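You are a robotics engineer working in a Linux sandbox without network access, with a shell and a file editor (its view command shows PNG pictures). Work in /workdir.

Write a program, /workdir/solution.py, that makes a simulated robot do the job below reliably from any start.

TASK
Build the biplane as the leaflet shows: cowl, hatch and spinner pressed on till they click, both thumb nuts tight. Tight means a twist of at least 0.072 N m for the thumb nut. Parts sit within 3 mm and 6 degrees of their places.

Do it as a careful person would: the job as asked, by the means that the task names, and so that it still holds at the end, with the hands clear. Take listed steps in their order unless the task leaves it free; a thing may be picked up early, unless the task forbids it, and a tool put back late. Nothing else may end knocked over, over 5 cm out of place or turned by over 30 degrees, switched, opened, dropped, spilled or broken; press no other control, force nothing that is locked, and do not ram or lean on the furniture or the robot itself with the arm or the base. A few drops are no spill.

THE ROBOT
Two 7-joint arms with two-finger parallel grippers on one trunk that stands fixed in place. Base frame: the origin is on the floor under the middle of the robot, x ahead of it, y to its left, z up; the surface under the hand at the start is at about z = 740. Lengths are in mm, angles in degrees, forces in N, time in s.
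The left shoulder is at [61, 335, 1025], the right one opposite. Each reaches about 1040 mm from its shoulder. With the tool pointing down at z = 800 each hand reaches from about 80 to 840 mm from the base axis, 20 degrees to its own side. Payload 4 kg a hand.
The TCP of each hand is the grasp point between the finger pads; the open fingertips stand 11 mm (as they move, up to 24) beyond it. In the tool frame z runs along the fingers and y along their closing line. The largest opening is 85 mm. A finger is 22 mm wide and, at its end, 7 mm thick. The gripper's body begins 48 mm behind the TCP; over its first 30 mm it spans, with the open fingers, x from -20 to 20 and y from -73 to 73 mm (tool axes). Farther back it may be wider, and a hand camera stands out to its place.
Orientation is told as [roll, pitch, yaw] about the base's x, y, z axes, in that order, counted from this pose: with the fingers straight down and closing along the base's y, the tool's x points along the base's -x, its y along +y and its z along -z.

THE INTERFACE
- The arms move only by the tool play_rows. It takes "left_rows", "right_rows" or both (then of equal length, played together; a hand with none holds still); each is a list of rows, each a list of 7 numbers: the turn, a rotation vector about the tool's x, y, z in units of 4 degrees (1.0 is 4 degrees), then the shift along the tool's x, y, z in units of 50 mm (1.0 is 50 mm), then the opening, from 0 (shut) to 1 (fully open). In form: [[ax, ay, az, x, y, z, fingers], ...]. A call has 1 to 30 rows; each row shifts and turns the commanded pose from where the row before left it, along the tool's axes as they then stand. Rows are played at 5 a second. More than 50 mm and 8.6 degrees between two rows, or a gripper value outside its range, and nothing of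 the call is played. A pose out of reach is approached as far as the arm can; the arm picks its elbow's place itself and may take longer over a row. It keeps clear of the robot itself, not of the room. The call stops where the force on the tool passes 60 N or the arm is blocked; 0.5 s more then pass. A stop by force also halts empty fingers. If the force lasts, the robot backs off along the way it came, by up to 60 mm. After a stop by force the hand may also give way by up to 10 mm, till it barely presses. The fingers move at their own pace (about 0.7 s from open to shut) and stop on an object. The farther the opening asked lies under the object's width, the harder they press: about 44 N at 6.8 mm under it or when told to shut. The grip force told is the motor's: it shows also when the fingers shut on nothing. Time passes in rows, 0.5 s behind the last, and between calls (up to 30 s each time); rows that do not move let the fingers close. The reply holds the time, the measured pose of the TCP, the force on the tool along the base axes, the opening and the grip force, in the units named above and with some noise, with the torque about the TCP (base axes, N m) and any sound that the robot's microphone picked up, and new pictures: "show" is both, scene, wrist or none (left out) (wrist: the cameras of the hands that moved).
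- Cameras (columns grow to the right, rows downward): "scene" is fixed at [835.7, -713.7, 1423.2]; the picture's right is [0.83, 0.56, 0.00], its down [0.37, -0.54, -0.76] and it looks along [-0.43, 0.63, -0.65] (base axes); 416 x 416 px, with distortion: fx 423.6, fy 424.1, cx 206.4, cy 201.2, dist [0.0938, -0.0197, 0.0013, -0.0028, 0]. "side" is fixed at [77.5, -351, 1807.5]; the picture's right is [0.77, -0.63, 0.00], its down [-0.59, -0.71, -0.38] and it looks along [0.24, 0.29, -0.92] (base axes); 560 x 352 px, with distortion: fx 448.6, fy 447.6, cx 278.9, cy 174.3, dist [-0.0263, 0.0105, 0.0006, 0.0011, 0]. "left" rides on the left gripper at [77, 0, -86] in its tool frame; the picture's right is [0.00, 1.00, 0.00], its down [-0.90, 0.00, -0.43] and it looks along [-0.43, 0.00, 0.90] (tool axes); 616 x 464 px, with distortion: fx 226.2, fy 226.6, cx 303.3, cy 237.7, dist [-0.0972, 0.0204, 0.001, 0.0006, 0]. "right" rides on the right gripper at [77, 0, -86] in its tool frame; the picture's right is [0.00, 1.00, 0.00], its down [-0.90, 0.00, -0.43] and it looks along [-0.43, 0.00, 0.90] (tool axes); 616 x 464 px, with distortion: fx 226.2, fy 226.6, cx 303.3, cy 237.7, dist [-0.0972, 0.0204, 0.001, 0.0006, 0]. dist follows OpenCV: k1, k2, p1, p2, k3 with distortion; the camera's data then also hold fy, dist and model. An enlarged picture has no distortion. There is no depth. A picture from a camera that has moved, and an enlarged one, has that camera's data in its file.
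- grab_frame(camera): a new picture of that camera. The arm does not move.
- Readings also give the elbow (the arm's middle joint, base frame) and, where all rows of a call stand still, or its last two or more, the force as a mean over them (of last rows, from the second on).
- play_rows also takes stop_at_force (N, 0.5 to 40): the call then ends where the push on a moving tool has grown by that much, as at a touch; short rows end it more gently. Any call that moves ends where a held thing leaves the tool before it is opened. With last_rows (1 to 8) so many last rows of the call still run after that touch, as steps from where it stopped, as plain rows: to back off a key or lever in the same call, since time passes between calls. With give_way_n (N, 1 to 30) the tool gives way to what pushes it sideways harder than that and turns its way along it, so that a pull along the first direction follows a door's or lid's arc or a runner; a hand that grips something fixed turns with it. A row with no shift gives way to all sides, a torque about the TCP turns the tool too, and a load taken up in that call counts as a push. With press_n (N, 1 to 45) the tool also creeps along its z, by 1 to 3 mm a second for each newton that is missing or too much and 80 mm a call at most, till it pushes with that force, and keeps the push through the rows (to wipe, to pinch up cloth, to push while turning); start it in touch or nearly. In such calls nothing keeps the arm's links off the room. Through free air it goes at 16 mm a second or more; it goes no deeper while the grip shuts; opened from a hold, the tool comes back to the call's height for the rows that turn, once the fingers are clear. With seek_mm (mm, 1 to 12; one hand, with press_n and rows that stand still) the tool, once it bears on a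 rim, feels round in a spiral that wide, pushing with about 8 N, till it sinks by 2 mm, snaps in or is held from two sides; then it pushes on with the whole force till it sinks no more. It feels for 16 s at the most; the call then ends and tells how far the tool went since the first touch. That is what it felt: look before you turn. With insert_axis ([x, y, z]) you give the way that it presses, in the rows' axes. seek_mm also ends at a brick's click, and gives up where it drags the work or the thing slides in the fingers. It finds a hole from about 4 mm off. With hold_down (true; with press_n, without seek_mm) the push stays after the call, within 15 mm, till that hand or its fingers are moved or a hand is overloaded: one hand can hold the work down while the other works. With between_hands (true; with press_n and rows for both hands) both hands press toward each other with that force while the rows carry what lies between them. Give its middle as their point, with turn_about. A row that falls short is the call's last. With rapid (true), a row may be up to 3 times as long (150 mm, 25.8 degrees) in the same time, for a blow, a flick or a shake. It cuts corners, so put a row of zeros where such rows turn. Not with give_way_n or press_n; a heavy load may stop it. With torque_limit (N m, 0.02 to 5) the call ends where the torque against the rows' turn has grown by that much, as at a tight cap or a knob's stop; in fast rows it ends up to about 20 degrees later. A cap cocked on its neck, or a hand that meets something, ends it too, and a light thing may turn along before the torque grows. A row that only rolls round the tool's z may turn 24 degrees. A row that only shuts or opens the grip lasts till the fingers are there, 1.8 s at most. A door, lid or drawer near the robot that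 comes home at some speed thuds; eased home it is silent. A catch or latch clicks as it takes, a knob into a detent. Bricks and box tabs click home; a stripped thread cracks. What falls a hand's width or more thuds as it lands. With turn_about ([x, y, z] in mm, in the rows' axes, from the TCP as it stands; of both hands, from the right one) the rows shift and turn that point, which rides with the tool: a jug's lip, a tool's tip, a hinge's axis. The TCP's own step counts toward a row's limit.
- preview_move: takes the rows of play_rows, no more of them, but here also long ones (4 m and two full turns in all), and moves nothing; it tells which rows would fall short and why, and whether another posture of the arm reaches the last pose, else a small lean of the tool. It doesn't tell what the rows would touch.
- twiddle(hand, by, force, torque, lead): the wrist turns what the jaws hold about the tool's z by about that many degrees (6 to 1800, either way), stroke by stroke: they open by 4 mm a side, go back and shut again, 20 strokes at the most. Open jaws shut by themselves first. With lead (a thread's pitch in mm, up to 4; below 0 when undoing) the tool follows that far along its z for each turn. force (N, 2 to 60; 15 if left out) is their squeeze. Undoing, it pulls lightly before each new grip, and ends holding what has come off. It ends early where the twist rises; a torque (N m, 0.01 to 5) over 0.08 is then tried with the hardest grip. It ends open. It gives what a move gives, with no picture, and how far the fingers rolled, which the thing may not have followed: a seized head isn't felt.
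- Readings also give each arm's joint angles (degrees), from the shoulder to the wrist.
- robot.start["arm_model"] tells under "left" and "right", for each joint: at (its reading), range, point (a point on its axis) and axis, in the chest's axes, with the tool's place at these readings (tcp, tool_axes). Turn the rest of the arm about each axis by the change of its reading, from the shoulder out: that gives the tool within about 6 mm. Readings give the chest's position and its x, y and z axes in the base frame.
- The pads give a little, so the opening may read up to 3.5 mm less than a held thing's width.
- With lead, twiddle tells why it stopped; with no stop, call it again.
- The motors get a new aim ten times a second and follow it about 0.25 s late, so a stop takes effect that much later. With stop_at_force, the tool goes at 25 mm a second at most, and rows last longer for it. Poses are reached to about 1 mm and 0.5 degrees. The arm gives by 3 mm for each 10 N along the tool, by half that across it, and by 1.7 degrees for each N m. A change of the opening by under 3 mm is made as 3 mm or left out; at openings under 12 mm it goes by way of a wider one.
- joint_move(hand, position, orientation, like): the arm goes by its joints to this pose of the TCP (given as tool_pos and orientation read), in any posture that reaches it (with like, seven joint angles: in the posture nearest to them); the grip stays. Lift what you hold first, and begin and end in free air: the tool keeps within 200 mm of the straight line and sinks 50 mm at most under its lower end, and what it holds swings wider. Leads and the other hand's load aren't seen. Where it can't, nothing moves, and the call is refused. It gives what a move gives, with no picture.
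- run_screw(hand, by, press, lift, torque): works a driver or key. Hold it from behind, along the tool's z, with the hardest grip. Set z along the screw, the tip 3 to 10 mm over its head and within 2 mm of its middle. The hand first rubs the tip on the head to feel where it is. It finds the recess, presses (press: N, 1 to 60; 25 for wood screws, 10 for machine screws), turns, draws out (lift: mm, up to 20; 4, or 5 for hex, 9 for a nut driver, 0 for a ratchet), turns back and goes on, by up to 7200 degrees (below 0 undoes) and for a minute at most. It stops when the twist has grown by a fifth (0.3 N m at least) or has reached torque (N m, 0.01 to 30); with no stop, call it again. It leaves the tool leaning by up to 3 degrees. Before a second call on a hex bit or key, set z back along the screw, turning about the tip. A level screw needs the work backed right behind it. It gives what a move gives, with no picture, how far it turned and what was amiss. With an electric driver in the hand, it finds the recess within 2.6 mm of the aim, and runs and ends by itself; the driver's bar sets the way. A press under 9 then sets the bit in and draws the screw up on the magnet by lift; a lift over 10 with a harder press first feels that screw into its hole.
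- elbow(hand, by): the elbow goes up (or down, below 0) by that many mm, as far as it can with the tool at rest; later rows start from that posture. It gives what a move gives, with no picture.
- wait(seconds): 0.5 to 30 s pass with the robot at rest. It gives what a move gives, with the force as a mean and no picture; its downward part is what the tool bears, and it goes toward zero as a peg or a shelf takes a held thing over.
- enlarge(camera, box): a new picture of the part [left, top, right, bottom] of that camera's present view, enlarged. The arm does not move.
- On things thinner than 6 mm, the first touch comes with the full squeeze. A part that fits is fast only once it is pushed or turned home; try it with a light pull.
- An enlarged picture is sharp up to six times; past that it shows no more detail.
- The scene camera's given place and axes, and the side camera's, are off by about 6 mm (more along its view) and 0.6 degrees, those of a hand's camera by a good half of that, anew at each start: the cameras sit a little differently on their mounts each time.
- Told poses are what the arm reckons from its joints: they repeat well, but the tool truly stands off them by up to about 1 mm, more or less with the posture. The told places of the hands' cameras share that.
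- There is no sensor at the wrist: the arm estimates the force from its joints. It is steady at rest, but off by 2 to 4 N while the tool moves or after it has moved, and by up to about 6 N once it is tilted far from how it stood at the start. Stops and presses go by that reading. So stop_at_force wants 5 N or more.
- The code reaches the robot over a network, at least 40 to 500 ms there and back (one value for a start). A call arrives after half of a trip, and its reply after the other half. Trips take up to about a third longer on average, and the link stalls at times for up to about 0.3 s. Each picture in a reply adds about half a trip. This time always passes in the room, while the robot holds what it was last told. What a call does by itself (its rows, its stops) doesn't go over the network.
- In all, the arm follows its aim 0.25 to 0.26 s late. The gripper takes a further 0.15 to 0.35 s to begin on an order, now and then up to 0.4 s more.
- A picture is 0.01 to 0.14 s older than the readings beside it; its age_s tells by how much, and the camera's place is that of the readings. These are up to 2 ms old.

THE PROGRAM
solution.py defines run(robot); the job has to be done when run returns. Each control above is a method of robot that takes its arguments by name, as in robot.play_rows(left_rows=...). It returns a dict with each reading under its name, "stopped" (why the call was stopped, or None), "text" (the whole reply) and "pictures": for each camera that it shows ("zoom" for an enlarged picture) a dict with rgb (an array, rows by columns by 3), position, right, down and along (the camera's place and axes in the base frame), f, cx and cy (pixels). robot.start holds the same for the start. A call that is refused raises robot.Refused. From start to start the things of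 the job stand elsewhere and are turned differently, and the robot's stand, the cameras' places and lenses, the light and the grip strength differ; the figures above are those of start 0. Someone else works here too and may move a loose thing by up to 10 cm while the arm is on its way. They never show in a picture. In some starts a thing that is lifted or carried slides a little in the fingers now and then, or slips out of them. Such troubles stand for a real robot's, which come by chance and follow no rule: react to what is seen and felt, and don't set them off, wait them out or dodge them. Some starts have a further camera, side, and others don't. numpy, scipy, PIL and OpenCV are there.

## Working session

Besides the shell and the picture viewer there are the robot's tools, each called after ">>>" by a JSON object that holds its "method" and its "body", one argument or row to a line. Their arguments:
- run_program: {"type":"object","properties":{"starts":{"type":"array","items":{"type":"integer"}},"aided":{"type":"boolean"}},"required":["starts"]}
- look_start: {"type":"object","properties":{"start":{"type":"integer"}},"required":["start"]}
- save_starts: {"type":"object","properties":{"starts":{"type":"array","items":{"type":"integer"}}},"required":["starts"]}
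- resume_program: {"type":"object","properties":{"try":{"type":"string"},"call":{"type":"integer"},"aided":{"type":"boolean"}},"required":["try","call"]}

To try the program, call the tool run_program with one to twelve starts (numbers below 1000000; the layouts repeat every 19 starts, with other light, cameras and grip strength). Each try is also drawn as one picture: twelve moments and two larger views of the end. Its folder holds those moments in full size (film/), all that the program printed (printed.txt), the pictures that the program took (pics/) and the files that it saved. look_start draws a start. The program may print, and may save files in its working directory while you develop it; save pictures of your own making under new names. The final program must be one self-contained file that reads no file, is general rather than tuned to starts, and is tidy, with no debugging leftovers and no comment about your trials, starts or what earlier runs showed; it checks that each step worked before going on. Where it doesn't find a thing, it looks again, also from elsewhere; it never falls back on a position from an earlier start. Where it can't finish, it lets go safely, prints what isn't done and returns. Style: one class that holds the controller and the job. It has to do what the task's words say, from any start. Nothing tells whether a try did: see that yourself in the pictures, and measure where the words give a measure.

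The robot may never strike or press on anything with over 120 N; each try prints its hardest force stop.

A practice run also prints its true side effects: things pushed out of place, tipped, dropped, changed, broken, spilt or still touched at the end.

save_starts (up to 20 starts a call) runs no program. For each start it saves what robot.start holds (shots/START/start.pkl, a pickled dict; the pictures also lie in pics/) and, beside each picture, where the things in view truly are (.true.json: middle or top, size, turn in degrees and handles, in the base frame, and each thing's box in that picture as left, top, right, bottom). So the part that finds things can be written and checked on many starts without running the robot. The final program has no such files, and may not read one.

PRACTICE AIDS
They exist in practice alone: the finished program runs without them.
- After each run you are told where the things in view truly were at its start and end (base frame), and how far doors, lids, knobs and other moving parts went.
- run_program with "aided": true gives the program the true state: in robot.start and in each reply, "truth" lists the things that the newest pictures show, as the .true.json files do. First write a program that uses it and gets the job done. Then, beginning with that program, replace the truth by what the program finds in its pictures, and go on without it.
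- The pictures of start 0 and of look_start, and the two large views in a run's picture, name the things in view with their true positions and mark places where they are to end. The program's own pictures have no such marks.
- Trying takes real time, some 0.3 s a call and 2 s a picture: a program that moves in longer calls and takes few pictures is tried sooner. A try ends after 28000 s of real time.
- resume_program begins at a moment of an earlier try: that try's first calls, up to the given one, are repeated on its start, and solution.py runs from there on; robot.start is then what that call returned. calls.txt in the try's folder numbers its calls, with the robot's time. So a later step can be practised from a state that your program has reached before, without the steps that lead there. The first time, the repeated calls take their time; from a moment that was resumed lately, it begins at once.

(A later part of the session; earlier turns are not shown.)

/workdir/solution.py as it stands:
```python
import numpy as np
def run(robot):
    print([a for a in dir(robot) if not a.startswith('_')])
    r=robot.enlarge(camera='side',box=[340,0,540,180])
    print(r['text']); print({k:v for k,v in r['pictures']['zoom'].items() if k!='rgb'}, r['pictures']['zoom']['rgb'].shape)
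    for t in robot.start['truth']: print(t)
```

View /workdir/tmp/all_scene.png

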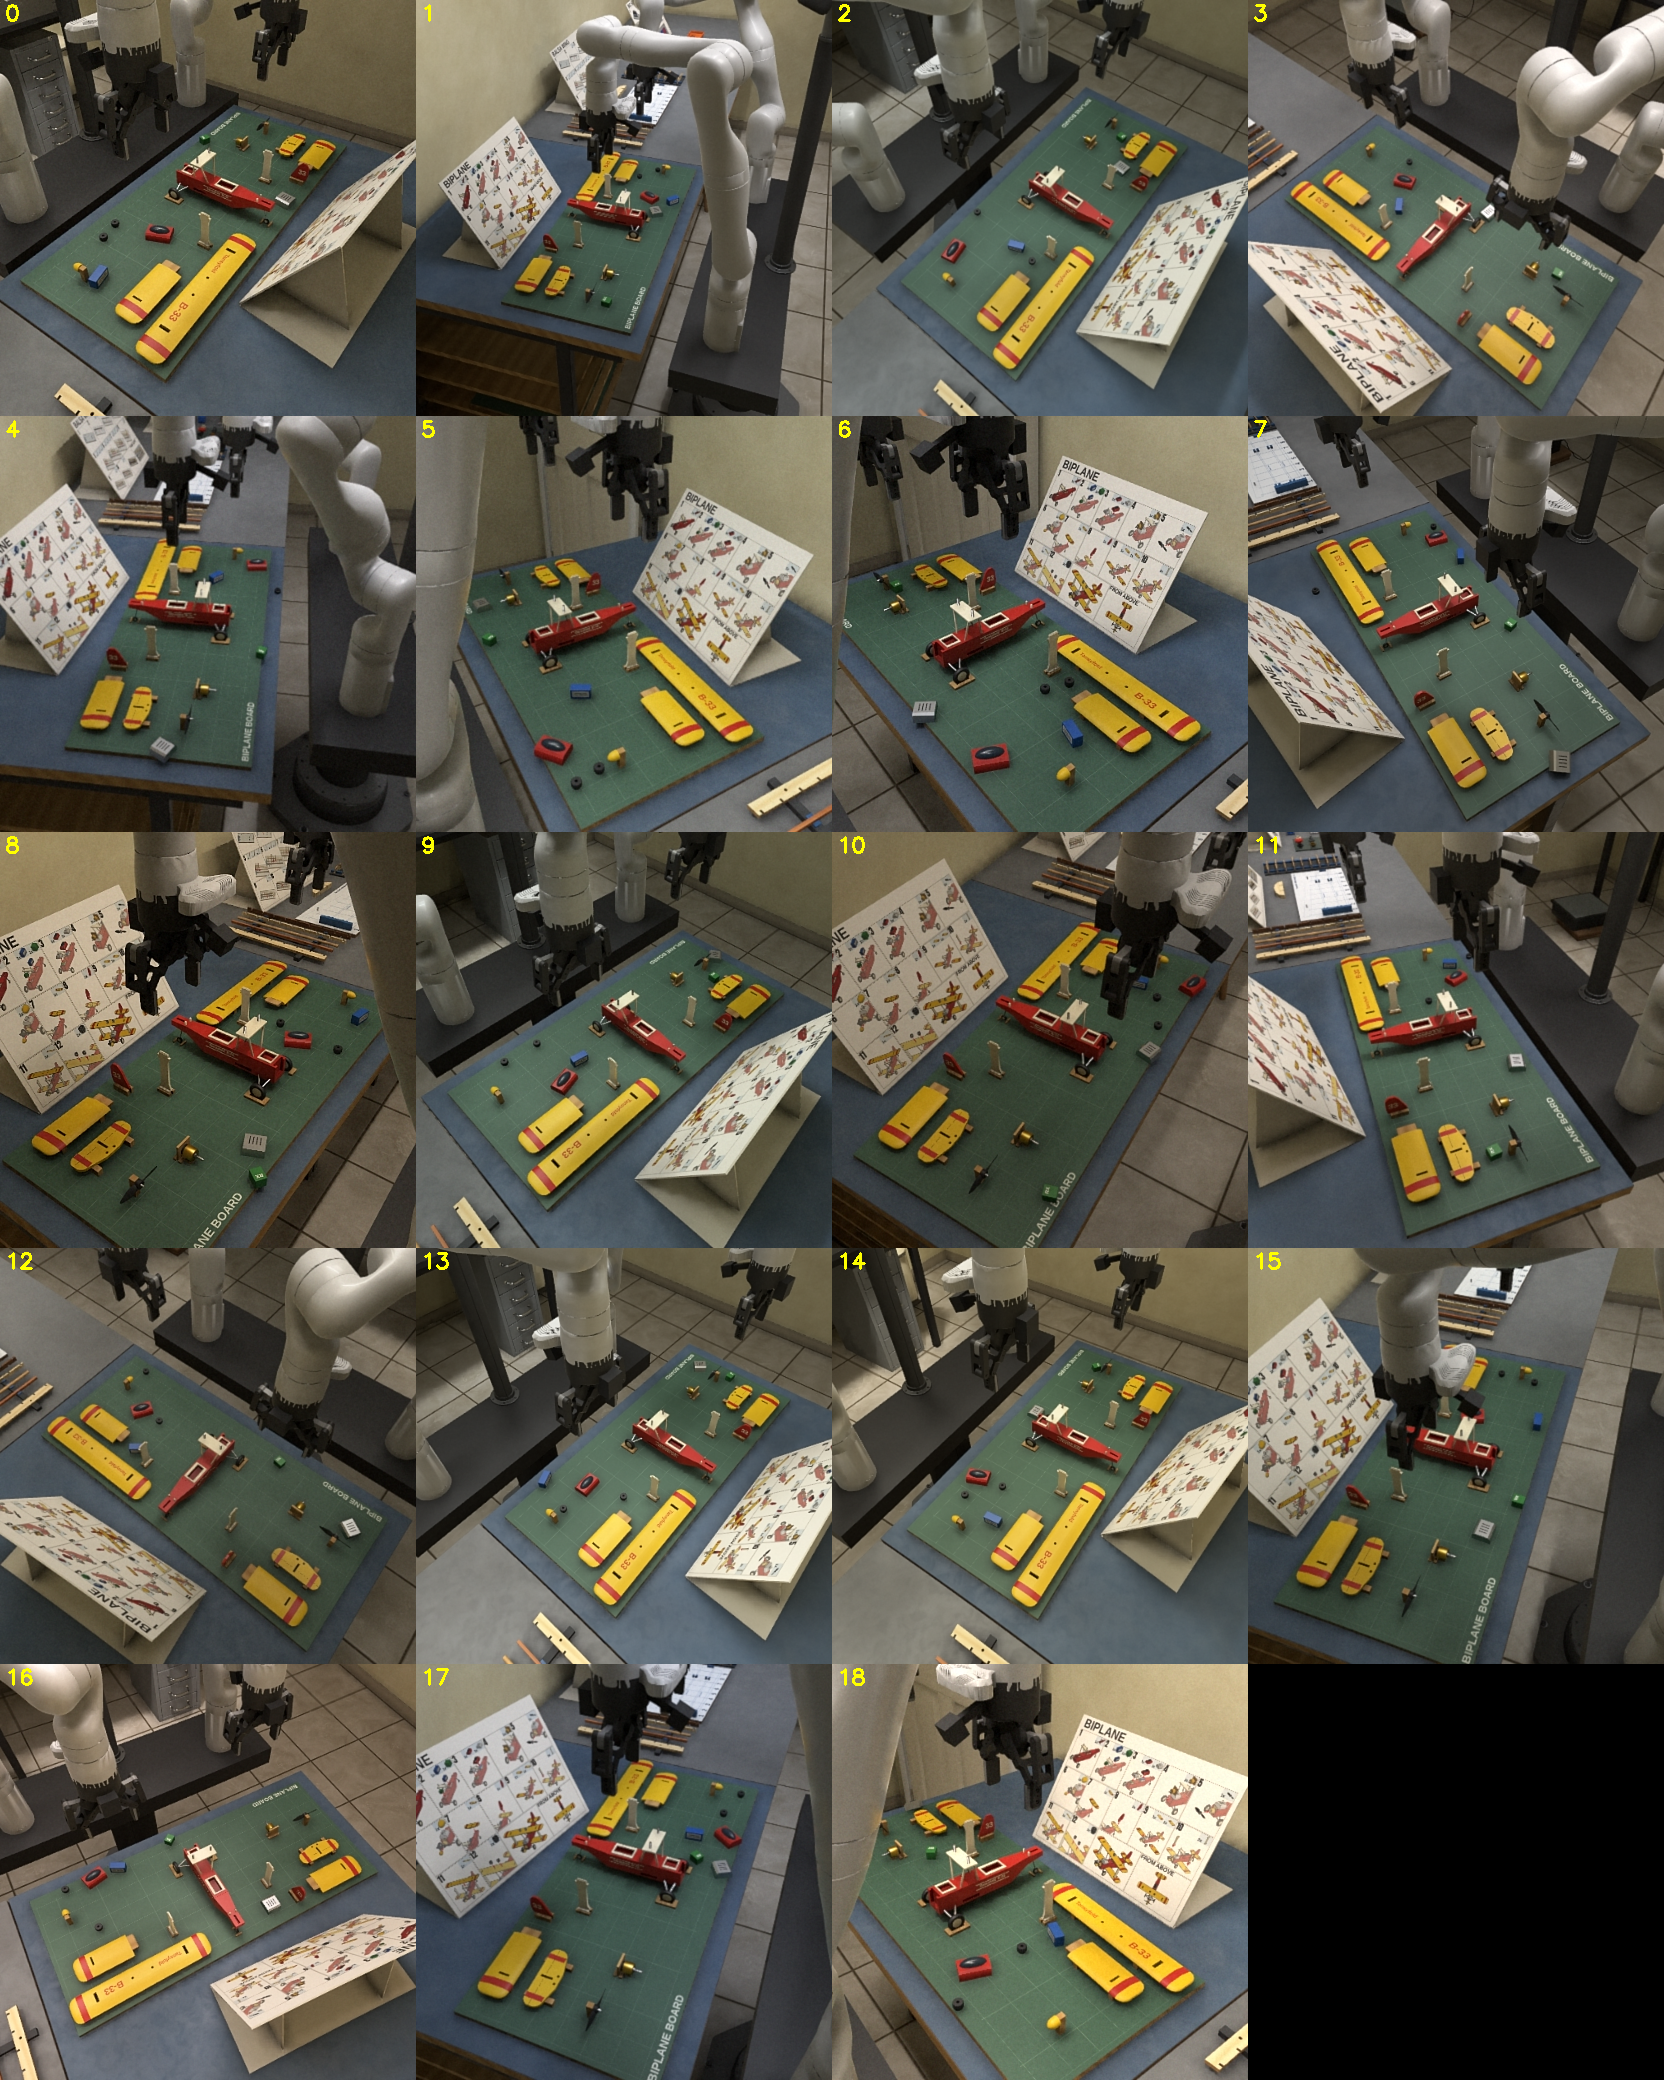

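```bash
cd /workdir && ls -R runs | head -40; head -c 600 runs/002_start0/printed.txt; cat runs/002_start0/calls.txt; python3 -c "
import json,glob,numpy as np
for i in range(19):
    T={}
    for f in glob.glob(f'shots/{i}/pics/*.true.json'):
        for t in json.load(open(f))['things']:
            T[(t['name'],tuple(t['centre']))]=t
    L=list(T.values())
    uw=[t for t in L if t['name']=='upper wing'][0]
    a=np.radians(uw['yaw']+90); R=np.array([[np.cos(a),-np.sin(a)],[np.sin(a),np.cos(a)]])
    print(i,len(L),uw['centre'],uw['yaw'],end=' | ')
    for t in sorted(L,key=lambda t:(t['name'],t['centre'][1])):
        d=R.T@(np.array(t['centre'][:2])-uw['centre'][:2])+[543,-305]
        print(t['name'].split()[-1][:4],int(d[0]),int(d[1]),int(t['yaw']-uw['yaw']-90),end='; ')
    print()
"
```

```text
runs:
002_start0

runs/002_start0:
calls.txt
film
film.png
pics
printed.txt
solution.py

runs/002_start0/film:
00_0s.png
01_0s.png
02_0s.png
03_0s.png
04_0s.png
05_0s.png
06_0s.png
07_0s.png
08_0s.png
09_0s.png
10_0s.png
11_0s.png

runs/002_start0/pics:
000_left.json
000_left.png
000_right.json
000_right.png
000_scene.json
000_scene.png
000_side.json
000_side.png
001_zoom.json
001_zoom.png
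['Refused', 'start']
1.92 times; it has an f, cx and cy of its own
{'position': array([  77.5, -351. , 1807.5]), 'right': array([ 0.7727, -0.6348,  0.    ]), 'down': array([-0.5867, -0.7141, -0.3818]), 'along': array([ 0.2424,  0.295 , -0.9242]), 'f': 861.2, 'cx': 5.2, 'cy': 338.8, 'age_s': 0.064} (350, 560, 3)
{'name': 'lower wing', 'centre': [543.0, 232.0, 768.0], 'size': [147.0, 58.0, 8.0], 'yaw': -90.0, 'tilt': 0, 'foot_top_z': [764.0, 772.0]}
{'name': 'lower wing', 'centre': [463.0, -361.0, 768.0], 'size': [147.0, 58.0, 8.0], 'yaw': -90.0, 'tilt': 0, 'foot_top_z': [764.0, 772.0]}
{'name':1 0.1 s enlarge
0 16 [543.0, -305.0, 768.0] -90.0 | hatc 378 -231 -68; wing 463 -361 -90; wing 543 232 -90; rece 249 130 160; moto 337 170 -90; prop 359 270 -90; cone 319 -405 -90; fin 545 114 -90; tail 464 240 -90; nut 285 -307 47; nut 276 -262 121; cowl 555 23 -97; batt 358 -392 -167; wing 543 -305 -90; stru 476 -200 -90; stru 476 70 -90; 
1 16 [593.0, -255.0, 768.0] -90.0 | hatc 339 -234 -116; wing 463 -361 -90; wing 543 231 -90; rece 317 272 -94; moto 337 170 -90; prop 359 270 -90; cone 319 -405 -90; fin 546 114 -90; tail 464 240 -90; nut 358 -414 174; nut 408 -351 126; cowl 297 -160 33; batt 260 -234 -42; wing 543 -305 -90; stru 476 -200 -90; stru 476 70 -90; 
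2 16 [593.0, -305.0, 768.0] -90.0 | hatc 276 -342 -170; wing 463 -361 -90; wing 543 232 -90; rece 414 243 -99; moto 337 170 -90; prop 359 270 -90; cone 319 -405 -90; fin 545 114 -90; tail 464 240 -90; nut 450 -244 62; nut 245 -221 51; cowl 475 143 -97; batt 395 -238 111; wing 543 -305 -90; stru 476 -200 -90; stru 476 70 -90; 
3 16 [593.0, -205.0, 768.0] -90.0 | hatc 343 -257 -158; wing 463 -361 -90; wing 543 231 -90; rece 317 223 7; moto 337 170 -90; prop 359 270 -90; cone 319 -405 -90; fin 546 114 -90; tail 464 240 -90; nut 319 -425 12; nut 282 -295 -56; cowl 280 -10 -98; batt 416 -209 -52; wing 543 -305 -90; stru 476 -200 -90; stru 476 70 -90; 
4 16 [593.0, -105.0, 768.0] -90.0 | hatc 267 -366 100; wing 463 -361 -90; wing 543 231 -90; rece 229 26 -15; moto 337 170 -90; prop 359 270 -90; cone 319 -405 -90; fin 546 114 -90; tail 464 240 -90; nut 202 -263 169; nut 419 -248 -7; cowl 397 333 -117; batt 373 -278 139; wing 543 -305 -90; stru 476 -200 -90; stru 476 70 -90; 
5 16 [543.0, -205.0, 768.0] -90.0 | hatc 248 -325 -142; wing 463 -361 -90; wing 543 232 -90; rece 246 33 -151; moto 337 170 -90; prop 359 270 -90; cone 319 -405 -90; fin 545 114 -90; tail 464 240 -90; nut 253 -405 144; nut 297 -398 -140; cowl 274 186 4; batt 348 -223 -121; wing 543 -305 -90; stru 476 -200 -90; stru 476 70 -90; 
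6 16 [643.0, -205.0, 768.0] -90.0 | hatc 266 -297 -116; wing 463 -361 -90; wing 543 232 -90; rece 384 251 -180; moto 337 170 -90; prop 359 270 -90; cone 319 -405 -90; fin 545 114 -90; tail 464 240 -90; nut 477 -246 142; nut 431 -232 178; cowl 238 -145 53; batt 395 -344 165; wing 543 -305 -90; stru 476 -200 -90; stru 476 70 -90; 
7 16 [593.0, -155.0, 768.0] -90.0 | hatc 269 -334 -97; wing 463 -361 -90; wing 543 231 -90; rece 275 35 -71; moto 337 170 -90; prop 359 270 -90; cone 319 -405 -90; fin 546 114 -90; tail 464 240 -90; nut 249 -385 -162; nut 626 -326 -81; cowl 386 350 -30; batt 252 -230 -29; wing 543 -305 -90; stru 476 -200 -90; stru 476 70 -90; 
8 16 [643.0, -205.0, 768.0] -90.0 | hatc 350 -210 -63; wing 463 -361 -90; wing 543 231 -90; rece 231 144 57; moto 337 170 -90; prop 359 270 -90; cone 319 -405 -90; fin 546 114 -90; tail 464 240 -90; nut 410 -243 -171; nut 269 -229 -152; cowl 270 89 -66; batt 278 -360 170; wing 543 -305 -90; stru 476 -200 -90; stru 476 70 -90; 
9 16 [593.0, -305.0, 768.0] -90.0 | hatc 395 -277 15; wing 463 -361 -90; wing 543 232 -90; rece 418 250 85; moto 337 170 -90; prop 359 270 -90; cone 319 -405 -90; fin 545 114 -90; tail 464 240 -90; nut 252 -340 157; nut 259 -252 -141; cowl 362 328 35; batt 372 -212 170; wing 543 -305 -90; stru 476 -200 -90; stru 476 70 -90; 
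10 16 [743.0, -205.0, 768.0] -90.0 | hatc 236 -376 -14; wing 463 -361 -90; wing 543 232 -90; rece 253 235 -71; moto 337 170 -90; prop 359 270 -90; cone 319 -405 -90; fin 545 114 -90; tail 464 240 -90; nut 290 -298 -64; nut 253 -216 -145; cowl 239 -134 -14; batt 344 -319 99; wing 543 -305 -90; stru 476 -200 -90; stru 476 70 -90; 
11 16 [543.0, -205.0, 768.0] -90.0 | hatc 282 -277 115; wing 463 -361 -90; wing 543 231 -90; rece 402 263 -84; moto 337 170 -90; prop 359 270 -90; cone 319 -405 -90; fin 546 114 -90; tail 464 240 -90; nut 200 -391 159; nut 383 -207 -26; cowl 265 74 -17; batt 277 -344 69; wing 543 -305 -90; stru 476 -200 -90; stru 476 70 -90; 
12 16 [593.0, -255.0, 768.0] -90.0 | hatc 366 -321 -121; wing 463 -361 -90; wing 543 232 -90; rece 267 64 171; moto 337 170 -90; prop 359 270 -90; cone 319 -405 -90; fin 545 114 -90; tail 464 240 -90; nut 259 -405 -85; nut 363 -260 132; cowl 310 287 149; batt 464 -243 -141; wing 543 -305 -90; stru 476 -200 -90; stru 476 70 -90; 
13 16 [593.0, -105.0, 768.0] -90.0 | hatc 325 -283 -177; wing 463 -361 -90; wing 543 231 -90; rece 399 305 -3; moto 337 170 -90; prop 359 270 -90; cone 319 -405 -90; fin 546 114 -90; tail 464 240 -90; nut 328 -371 -134; nut 420 -250 123; cowl 294 290 -51; batt 232 -343 24; wing 543 -305 -90; stru 476 -200 -90; stru 476 70 -90; 
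14 16 [593.0, -205.0, 768.0] -90.0 | hatc 278 -275 111; wing 463 -361 -90; wing 543 232 -90; rece 328 266 -38; moto 337 170 -90; prop 359 270 -90; cone 319 -405 -90; fin 545 114 -90; tail 464 240 -90; nut 284 -335 -109; nut 346 -266 -56; cowl 276 -7 0; batt 385 -354 97; wing 543 -305 -90; stru 476 -200 -90; stru 476 70 -90; 
15 16 [643.0, -205.0, 768.0] -90.0 | hatc 409 -213 110; wing 463 -361 -90; wing 543 232 -90; rece 239 3 -92; moto 337 170 -90; prop 359 270 -90; cone 319 -405 -90; fin 545 114 -90; tail 464 240 -90; nut 388 -399 6; nut 297 -392 141; cowl 284 94 177; batt 255 -241 8; wing 543 -305 -90; stru 476 -200 -90; stru 476 70 -90; 
16 16 [643.0, -205.0, 768.0] -90.0 | hatc 247 -311 14; wing 463 -361 -90; wing 543 232 -90; rece 238 -90 -142; moto 337 170 -90; prop 359 270 -90; cone 319 -405 -90; fin 545 114 -90; tail 464 240 -90; nut 245 -386 54; nut 382 -351 41; cowl 534 44 -1; batt 252 -246 -29; wing 543 -305 -90; stru 476 -200 -90; stru 476 70 -90; 
17 16 [593.0, -255.0, 768.0] -90.0 | hatc 258 -250 -127; wing 463 -361 -90; wing 543 232 -90; rece 306 -155 58; moto 337 170 -90; prop 359 270 -90; cone 319 -405 -90; fin 545 114 -90; tail 464 240 -90; nut 265 -426 -162; nut 288 -334 111; cowl 246 -141 30; batt 332 -227 -82; wing 543 -305 -90; stru 476 -200 -90; stru 476 70 -90; 
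18 16 [593.0, -255.0, 768.0] -90.0 | hatc 298 -222 -112; wing 463 -361 -90; wing 543 232 -90; rece 408 123 -38; moto 337 170 -90; prop 359 270 -90; cone 319 -405 -90; fin 545 114 -90; tail 464 240 -90; nut 238 -273 57; nut 389 -235 12; cowl 481 350 147; batt 455 -248 -18; wing 543 -305 -90; stru 476 -200 -90; stru 476 70 -90; 
```

View /workdir/runs/002_start0/film.png

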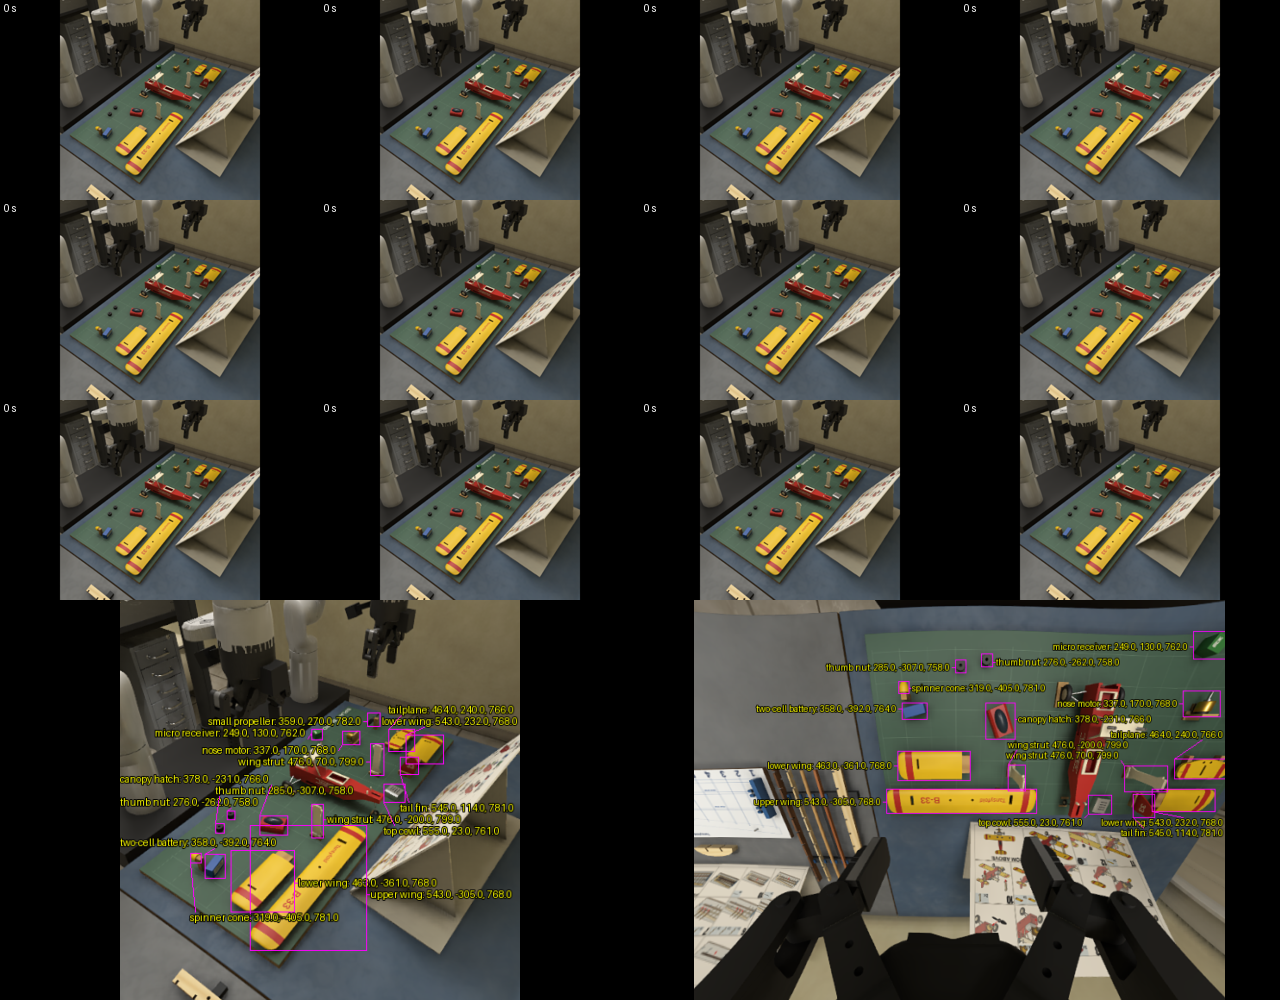

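```bash
cd /workdir && mkdir -p dev && cat > dev/base.py <<'E'
import numpy as np, cv2, pickle
from scipy.spatial.transform import Rotation as Rot
R0=np.diag([-1.,1,-1])
def ori(r=0,p=0,y=0): return Rot.from_euler('xyz',[r,p,y],degrees=True).as_matrix()@R0
class B:
    def __init__(s,robot):
        s.robot=robot; s.last=robot.start; s.n=0
        s.g={h:min(1,s.last[h+'_grip_width']/85) for h in('left','right')}
    def pos(s,h): return np.array(s.last[h+'_tool_pos'],float)
    def rot(s,h): return ori(*s.last[h+'_orientation'])
    def rows(s,h,p,R,g=None,v=40,w=8):
        p0,Rr=s.pos(h),s.rot(h)
        p=p0 if p is None else np.array(p,float); R=Rr if R is None else R
        if g is not None: s.g[h]=g
        rv=Rot.from_matrix(Rr.T@R).as_rotvec(degrees=True)
        n=int(max(1,np.ceil(np.linalg.norm(p-p0)/v),np.ceil(np.linalg.norm(rv)/w)))
        out=[];dR=Rot.from_rotvec(rv/n,degrees=True).as_matrix()
        for i in range(n):
            out.append([*map(float,rv/n/4),*map(float,Rr.T@(p-p0)/n/50),s.g[h]]); Rr=Rr@dR
        return out
    def play(s,h,rows,**k):
        for i in range(0,len(rows),30):
            s.last=s.robot.play_rows(**{h+'_rows':rows[i:i+30]},**k)
            if s.last['stopped']: break
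        return s.last
    def move(s,h,p=None,R=None,g=None,v=40,w=8,**k):
        r=s.play(h,s.rows(h,p,R,g,v,w),**k)
        print('move',h,None if p is None else np.round(p,1),'->',r[h+'_tool_pos'],r[h+'_orientation'],'F',r[h+'_ft_force'],'w',r[h+'_grip_width'],r[h+'_gripper_force'],'stop',r['stopped'],'t',r['time'])
        return r
    def save(s,name,pic):
        pickle.dump(dict(pic=pic,state={k:v for k,v in s.last.items() if k!='pictures'}),open(name+'.pkl','wb'))
        cv2.imwrite(name+'.png',pic['rgb'][:,:,::-1])
    def zoom(s,cam,box,name):
        r=s.robot.enlarge(camera=cam,box=[int(b) for b in box]); s.save(name,r['pictures']['zoom']); return r['pictures']['zoom']
    def grab(s,cam,name):
        r=s.robot.grab_frame(camera=cam); s.save(name,r['pictures'][cam]); return r['pictures'][cam]
E
cat > dev/e1.py <<'E'
def run(robot):
    b=B(robot)
    r=b.move('right',[440,-400,1071],ori())
    print(r['text']); print(r.keys())
    r=b.move('left',[520,20,1050],ori(0,-35,0))
    print(r['text'])
    b.grab('left','leaf')
    b.zoom('left',[154,60,462,292],'leafz')
E
cat dev/base.py dev/e1.py > solution.py
```

```text
(no output)
```

>>> {"method": "run_program", "body": {
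  "starts": [0],
  "aided": true
}}

```text
start 0: the program ran to its end; ended at 3 s after 4 calls; force stops 0; side effects: none; picture: runs/003_start0/film.png
truly, at the start (base frame, mm): lower wing middle [543.0, 232.0, 768.0], turned -90.0 degrees; lower wing middle [463.0, -361.0, 768.0], turned -90.0 degrees; wing strut middle [476.0, 70.0, 799.0], turned -90.0 degrees; wing strut middle [476.0, -200.0, 799.0], turned -90.0 degrees; upper wing middle [543.0, -305.0, 768.0], turned -90.0 degrees; tailplane middle [464.0, 240.0, 766.0], turned -90.0 degrees; tail fin middle [545.0, 114.0, 781.0], turned -90.0 degrees; micro receiver middle [249.0, 130.0, 762.0], turned 160.0 degrees; two-cell battery middle [358.0, -392.0, 764.0], turned -167.0 degrees; nose motor middle [337.0, 170.0, 768.0], turned -90.0 degrees; small propeller middle [359.0, 270.0, 782.0], turned -90.0 degrees; thumb nut middle [276.0, -262.0, 758.0], turned 121.0 degrees; thumb nut middle [285.0, -307.0, 758.0], turned 47.0 degrees; top cowl middle [555.0, 23.0, 761.0], turned -97.0 degrees; canopy hatch middle [378.0, -231.0, 766.0], turned -68.0 degrees; spinner cone middle [319.0, -405.0, 781.0], turned -90.0 degrees
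truly, at the end (base frame, mm): lower wing middle [543.0, 232.0, 768.0], turned -90.0 degrees; lower wing middle [463.0, -361.0, 768.0], turned -90.0 degrees; wing strut middle [476.0, 70.0, 799.0], turned -90.0 degrees; wing strut middle [476.0, -200.0, 799.0], turned -90.0 degrees; upper wing middle [543.0, -305.0, 768.0], turned -90.0 degrees; tailplane middle [464.0, 240.0, 766.0], turned -90.0 degrees; tail fin middle [545.0, 114.0, 781.0], turned -90.0 degrees; micro receiver middle [249.0, 130.0, 762.0], turned 160.0 degrees; two-cell battery middle [358.0, -392.0, 764.0], turned -167.0 degrees; nose motor middle [337.0, 170.0, 768.0], turned -90.0 degrees; small propeller middle [359.0, 270.0, 782.0], turned -90.0 degrees; thumb nut middle [276.0, -262.0, 758.0], turned 121.0 degrees; thumb nut middle [285.0, -307.0, 758.0], turned 47.0 degrees; top cowl middle [555.0, 23.0, 761.0], turned -97.0 degrees; canopy hatch middle [378.0, -231.0, 766.0], turned -68.0 degrees; spinner cone middle [319.0, -405.0, 781.0], turned -90.0 degrees
move right [ 440 -400 1071] -> [439.3, -400.2, 1071.3] [0.2, -0.1, 0.0] F [1.1, -1.8, -1.6] w 85.3 0.0 stop None t 1.2
time: 1.2
left_tool_pos: [449.3, 98.2, 1033.5]
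left_orientation: [0.0, 0.0, 0.1]
left_ft_force: [-0.5, 0.8, 0.9]
left_ft_torque: [-0.11, -0.06, 0.0]
left_grip_width: 85.3
left_gripper_force: 0.2
left_joint angles: [10.8, 23.4, -29.7, 82.6, 11.7, 77.0, 138.8]
left_elbow: [223.1, 305.0, 1412.3]
right_tool_pos: [439.3, -400.2, 1071.3]
right_orientation: [0.2, -0.1, 0.0]
right_ft_force: [1.1, -1.8, -1.6]
right_ft_torque: [0.23, 0.33, -0.22]
right_grip_width: 85.3
right_gripper_force: 0.0
right_joint angles: [-62.2, 37.3, -92.2, 88.5, 37.2, 92.3, 151.3]
right_elbow: [166.1, -556.8, 1363.1]
right joints allow a turn about the tool's z of: [360.0, -40.0]
chest position: [-0.2, 0.0, 1024.9]
chest axes: [[1.0, 0.0, 0.0], [0.0, 1.0, 0.0], [0.0, 0.0, 1.0]]
dict_keys(['stopped', 'text', 'time', 'left_tool_pos', 'left_orientation', 'left_ft_force', 'left_ft_torque', 'left_grip_width', 'left_gripper_force', 'left_joint angles', 'left_elbow', 'right_tool_pos', 'right_orientation', 'right_ft_force', 'right_ft_torque', 'right_grip_width', 'right_gripper_force', 'right_joint angles', 'right_elbow', "right joints allow a turn about the tool's z of", 'chest position', 'chest axes', 'truth', 'pictures'])
move left [ 520   20 1050] -> [519.8, 19.8, 1050.1] [-0.1, -34.8, 0.0] F [-0.3, 0.9, -2.4] w 85.3 0.0 stop None t 2.8
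time: 2.8
left_tool_pos: [519.8, 19.8, 1050.1]
left_orientation: [-0.1, -34.8, 0.0]
left_ft_force: [-0.3, 0.9, -2.4]
left_ft_torque: [-0.09, -0.24, -0.25]
left_grip_width: 85.3
left_gripper_force: 0.0
left_joint angles: [31.2, 19.6, -22.1, 94.1, 44.0, 52.1, 106.3]
left_elbow: [182.2, 263.0, 1422.0]
right_tool_pos: [439.3, -399.5, 1071.2]
right_orientation: [0.0, 0.0, 0.0]
right_ft_force: [0.9, -1.5, -1.5]
right_ft_torque: [0.17, 0.31, -0.24]
right_grip_width: 85.3
right_gripper_force: 0.3
right_joint angles: [-61.9, 37.2, -92.0, 88.5, 37.2, 92.4, 151.2]
right_elbow: [167.0, -555.8, 1364.0]
left joints allow a turn about the tool's z of: [80.0, -360.0]
chest position: [-0.2, 0.1, 1024.9]
chest axes: [[1.0, 0.0, 0.0], [0.0, 1.0, -0.0001], [0.0, 0.0001, 1.0]]
```

```bash
cd /workdir && ls runs/003_start0 runs/003_start0/pics; ls
```

```text
runs/003_start0:
calls.txt
film
film.png
leaf.pkl
leaf.png
leafz.pkl
leafz.png
pics
printed.txt
solution.py

runs/003_start0/pics:
000_left.json
000_left.png
000_right.json
000_right.png
000_scene.json
000_scene.png
000_side.json
000_side.png
003_left.json
003_left.png
004_zoom.json
004_zoom.png
dev
pics
runs
shots
solution.py
start0
tmp
```

View /workdir/runs/003_start0/leaf.png

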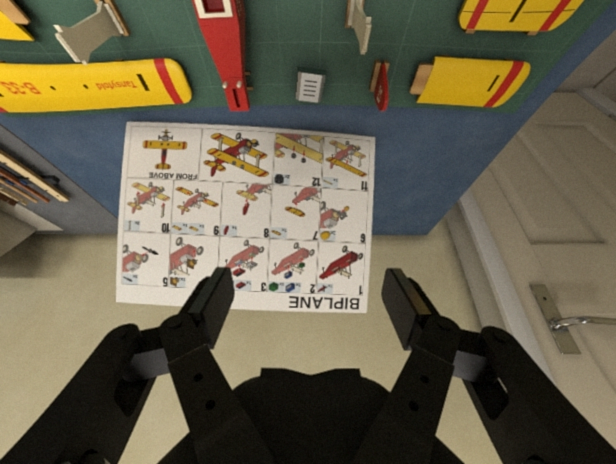

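```bash
cd /workdir && cat > dev/e1.py <<'E'
def run(robot):
    b=B(robot)
    r=b.move('right',[440,-400,1071],ori())
    r=b.move('left',[560,-65,1050],ori(0,-45,0))
    b.grab('left','leaf')
    for i,x in enumerate([150,250,350]):
        for j,y in enumerate([30,105,180]):
            b.zoom('left',[x,y,x+110,y+83],f'leafz{i}{j}')
E
cat dev/base.py dev/e1.py > solution.py
```

```text
(no output)
```

>>> {"method": "run_program", "body": {
  "starts": [0]
}}

```text
start 0: the program ran to its end; ended at 5 s after 12 calls; force stops 0; side effects: none; picture: runs/004_start0/film.png
truly, at the start (base frame, mm): lower wing middle [543.0, 232.0, 768.0], turned -90.0 degrees; lower wing middle [463.0, -361.0, 768.0], turned -90.0 degrees; wing strut middle [476.0, 70.0, 799.0], turned -90.0 degrees; wing strut middle [476.0, -200.0, 799.0], turned -90.0 degrees; upper wing middle [543.0, -305.0, 768.0], turned -90.0 degrees; tailplane middle [464.0, 240.0, 766.0], turned -90.0 degrees; tail fin middle [545.0, 114.0, 781.0], turned -90.0 degrees; micro receiver middle [249.0, 130.0, 762.0], turned 160.0 degrees; two-cell battery middle [358.0, -392.0, 764.0], turned -167.0 degrees; nose motor middle [337.0, 170.0, 768.0], turned -90.0 degrees; small propeller middle [359.0, 270.0, 782.0], turned -90.0 degrees; thumb nut middle [276.0, -262.0, 758.0], turned 121.0 degrees; thumb nut middle [285.0, -307.0, 758.0], turned 47.0 degrees; top cowl middle [555.0, 23.0, 761.0], turned -97.0 degrees; canopy hatch middle [378.0, -231.0, 766.0], turned -68.0 degrees; spinner cone middle [319.0, -405.0, 781.0], turned -90.0 degrees
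truly, at the end (base frame, mm): lower wing middle [543.0, 232.0, 768.0], turned -90.0 degrees; lower wing middle [463.0, -361.0, 768.0], turned -90.0 degrees; wing strut middle [476.0, 70.0, 799.0], turned -90.0 degrees; wing strut middle [476.0, -200.0, 799.0], turned -90.0 degrees; upper wing middle [543.0, -305.0, 768.0], turned -90.0 degrees; tailplane middle [464.0, 240.0, 766.0], turned -90.0 degrees; tail fin middle [545.0, 114.0, 781.0], turned -90.0 degrees; micro receiver middle [249.0, 130.0, 762.0], turned 160.0 degrees; two-cell battery middle [358.0, -392.0, 764.0], turned -167.0 degrees; nose motor middle [337.0, 170.0, 768.0], turned -90.0 degrees; small propeller middle [359.0, 270.0, 782.0], turned -90.0 degrees; thumb nut middle [276.0, -262.0, 758.0], turned 121.0 degrees; thumb nut middle [285.0, -307.0, 758.0], turned 47.0 degrees; top cowl middle [555.0, 23.0, 761.0], turned -97.0 degrees; canopy hatch middle [378.0, -231.0, 766.0], turned -68.0 degrees; spinner cone middle [319.0, -405.0, 781.0], turned -90.0 degrees
move right [ 440 -400 1071] -> [439.5, -400.1, 1071.3] [0.2, -0.1, 0.0] F [1.1, -1.6, -1.6] w 85.3 0.0 stop None t 1.2
move left [ 560  -65 1050] -> [560.3, -65.2, 1049.9] [-0.1, -44.7, 0.4] F [0.1, 1.8, -3.6] w 85.3 0.0 stop None t 3.0
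```

```bash
cd /workdir && d=$(ls -d runs/* | tail -1) && python3 -c "
import cv2,numpy as np
d='$d'
im=np.vstack([np.hstack([cv2.imread(f'{d}/leafz{i}{j}.png') for i in range(3)]) for j in range(3)])
cv2.imwrite('tmp/leaf.png',im[::-1,::-1]); print(im.shape)
"
```

```text
(1386, 1848, 3)
```

View /workdir/tmp/leaf.png

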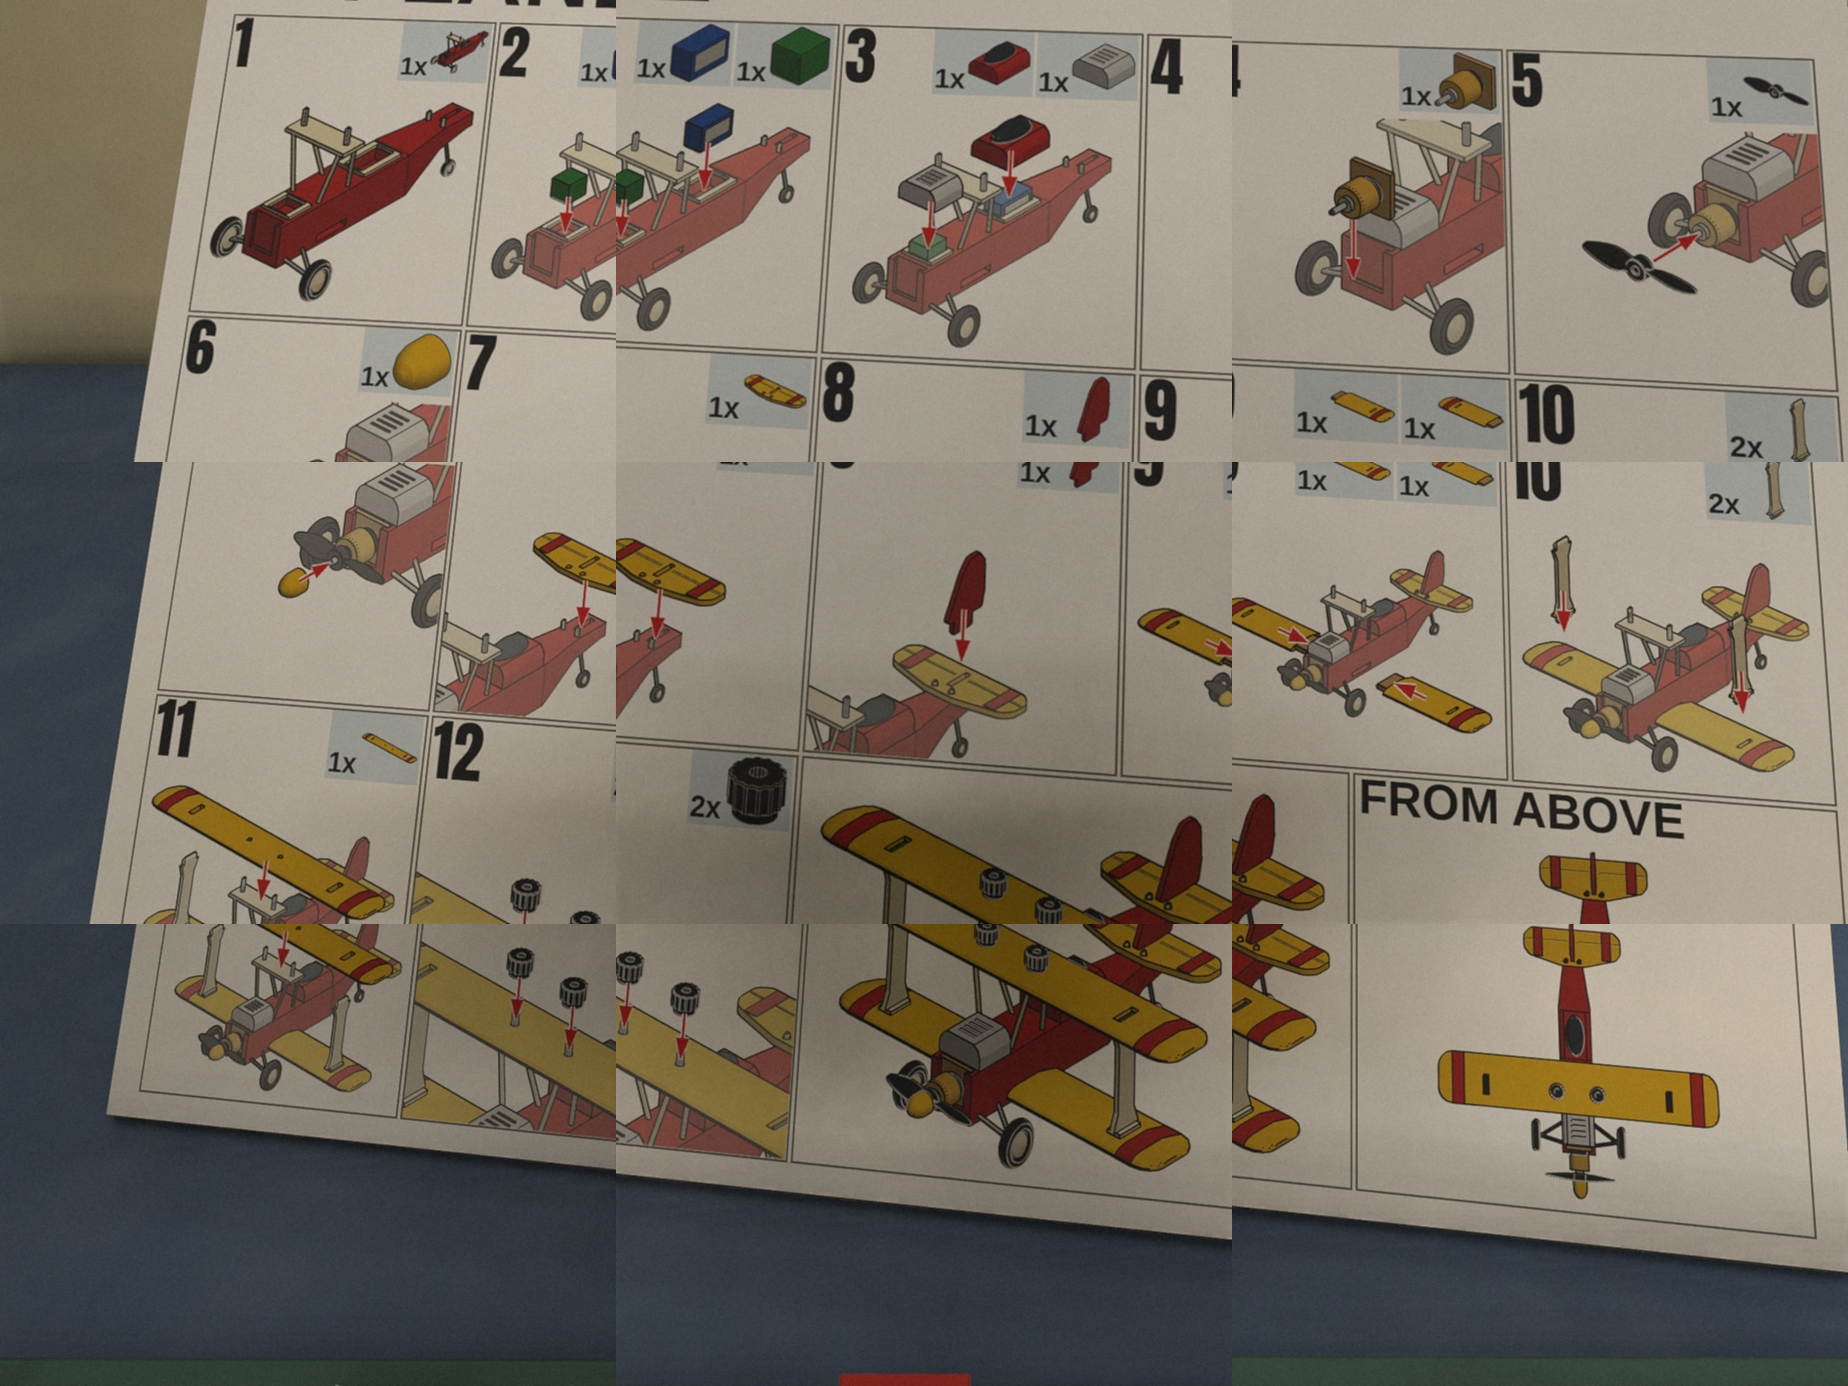

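```bash
cd /workdir && cat >> dev/base.py <<'E'
CAMP=np.array([77.,0,-86]); CAMA=np.array([-0.4317,0,0.902])
def lookpose(target,dist,R,off=12):
    # target seen 'off' degrees above the picture's middle
    a=np.radians(25.6-off); d=np.array([-np.sin(a),0,np.cos(a)])
    return np.array(target,float)-R@(CAMP+dist*d)
def proj(pic,P):
    d=np.atleast_2d(P)-pic['position']; x=d@pic['right']/(d@pic['along']); y=d@pic['down']/(d@pic['along'])
    if 'dist' in pic:
        k1,k2,p1,p2,k3=pic['dist']; r2=x*x+y*y; c=1+k1*r2+k2*r2*r2
        x,y=x*c+2*p1*x*y+p2*(r2+2*x*x),y*c+p1*(r2+2*y*y)+2*p2*x*y
    return np.c_[pic['f']*x+pic['cx'],pic.get('fy',pic['f'])*y+pic['cy']]
def shot(b,h,name,target,R,dist=230,z=4,off=12,safe=900):
    p=lookpose(target,dist,R,off)
    q=b.pos(h)
    if q[2]<safe and np.linalg.norm(q[:2]-p[:2])>30: b.move(h,[q[0],q[1],safe])
    if p[2]<safe: b.move(h,[p[0],p[1],safe],R)
    b.move(h,p,R); b.last=b.robot.wait(seconds=0.5)
    a=np.radians(off); u,v=303.3,237.7-226*np.tan(a)
    w,hh=308/z,232/z
    return b.zoom(h,[u-w,v-hh,u+w,v+hh],name)
E
cat > dev/e2.py <<'E'
def run(robot):
    b=B(robot)
    r=b.move('right',[400,-450,1071],ori())
    h='left'
    shot(b,h,'top0',[370,-65,810],ori(0,13.6,0),z=3)
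    b.grab(h,'top0f')
    shot(b,h,'top1',[500,-65,810],ori(0,13.6,0),z=3)
    shot(b,h,'top2',[370,-65,810],ori(0,13.6,90),z=3)
    shot(b,h,'top3',[500,-65,810],ori(0,13.6,90),z=3)
    shot(b,h,'nose',[330,-65,800],ori(0,-25,0),z=4)
    shot(b,h,'side0',[380,-65,810],ori(0,-30,-90),z=3,dist=250)
    shot(b,h,'side1',[500,-65,810],ori(0,-30,-90),z=3,dist=250)
E
cat dev/base.py dev/e2.py > solution.py
```

```text
(no output)
```

>>> {"method": "run_program", "body": {
  "starts": [0]
}}

```text
start 0: the program ran to its end; ended at 30 s after 23 calls; force stops 0; side effects: none; picture: runs/005_start0/film.png
truly, at the start (base frame, mm): lower wing middle [543.0, 232.0, 768.0], turned -90.0 degrees; lower wing middle [463.0, -361.0, 768.0], turned -90.0 degrees; wing strut middle [476.0, 70.0, 799.0], turned -90.0 degrees; wing strut middle [476.0, -200.0, 799.0], turned -90.0 degrees; upper wing middle [543.0, -305.0, 768.0], turned -90.0 degrees; tailplane middle [464.0, 240.0, 766.0], turned -90.0 degrees; tail fin middle [545.0, 114.0, 781.0], turned -90.0 degrees; micro receiver middle [249.0, 130.0, 762.0], turned 160.0 degrees; two-cell battery middle [358.0, -392.0, 764.0], turned -167.0 degrees; nose motor middle [337.0, 170.0, 768.0], turned -90.0 degrees; small propeller middle [359.0, 270.0, 782.0], turned -90.0 degrees; thumb nut middle [276.0, -262.0, 758.0], turned 121.0 degrees; thumb nut middle [285.0, -307.0, 758.0], turned 47.0 degrees; top cowl middle [555.0, 23.0, 761.0], turned -97.0 degrees; canopy hatch middle [378.0, -231.0, 766.0], turned -68.0 degrees; spinner cone middle [319.0, -405.0, 781.0], turned -90.0 degrees
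truly, at the end (base frame, mm): lower wing middle [543.0, 232.0, 768.0], turned -90.0 degrees; lower wing middle [463.0, -361.0, 768.0], turned -90.0 degrees; wing strut middle [476.0, 70.0, 799.0], turned -90.0 degrees; wing strut middle [476.0, -200.0, 799.0], turned -90.0 degrees; upper wing middle [543.0, -305.0, 768.0], turned -90.0 degrees; tailplane middle [464.0, 240.0, 766.0], turned -90.0 degrees; tail fin middle [545.0, 114.0, 781.0], turned -90.0 degrees; micro receiver middle [249.0, 130.0, 762.0], turned 160.0 degrees; two-cell battery middle [358.0, -392.0, 764.0], turned -167.0 degrees; nose motor middle [337.0, 170.0, 768.0], turned -90.0 degrees; small propeller middle [359.0, 270.0, 782.0], turned -90.0 degrees; thumb nut middle [276.0, -262.0, 758.0], turned 121.0 degrees; thumb nut middle [285.0, -307.0, 758.0], turned 47.0 degrees; top cowl middle [555.0, 23.0, 761.0], turned -97.0 degrees; canopy hatch middle [378.0, -231.0, 766.0], turned -68.0 degrees; spinner cone middle [319.0, -405.0, 781.0], turned -90.0 degrees
move right [ 400 -450 1071] -> [399.5, -449.9, 1071.1] [0.2, -0.1, 0.0] F [2.1, -1.4, -0.3] w 85.3 0.0 stop None t 1.4
move left [424.6 -65.  938.3] -> [424.3, -64.6, 939.2] [-0.1, 13.6, -0.1] F [1.0, 0.4, 0.0] w 85.3 0.0 stop None t 3.8
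move left [554.6 -65.  938.3] -> [554.8, -65.4, 937.9] [-0.1, 13.6, -0.1] F [1.1, -0.8, 0.1] w 85.3 0.0 stop None t 6.9
move left [370.  -10.4 938.3] -> [370.0, -10.9, 937.5] [-0.1, 13.2, 90.1] F [1.5, -0.6, -0.4] w 85.3 0.0 stop None t 11.9
move left [500.  -10.4 938.3] -> [499.1, -10.7, 938.9] [0.1, 13.5, 90.1] F [-0.3, 0.1, 0.3] w 85.3 0.1 stop None t 15.3
move left [292.6 -65.  934.3] -> [293.7, -63.9, 934.0] [-0.4, -25.1, 0.1] F [1.0, -0.6, -1.5] w 85.3 0.1 stop None t 20.8
move left [380.   -2.3 955.1] -> [380.1, -2.6, 955.8] [0.0, -30.3, -90.1] F [0.1, 0.1, -1.1] w 85.3 0.0 stop None t 25.4
move left [500.   -2.3 955.1] -> [458.6, -2.3, 954.6] [-0.4, -30.0, -89.1] F [0.4, -0.7, 0.1] w 85.3 0.1 stop None t 29.0
```

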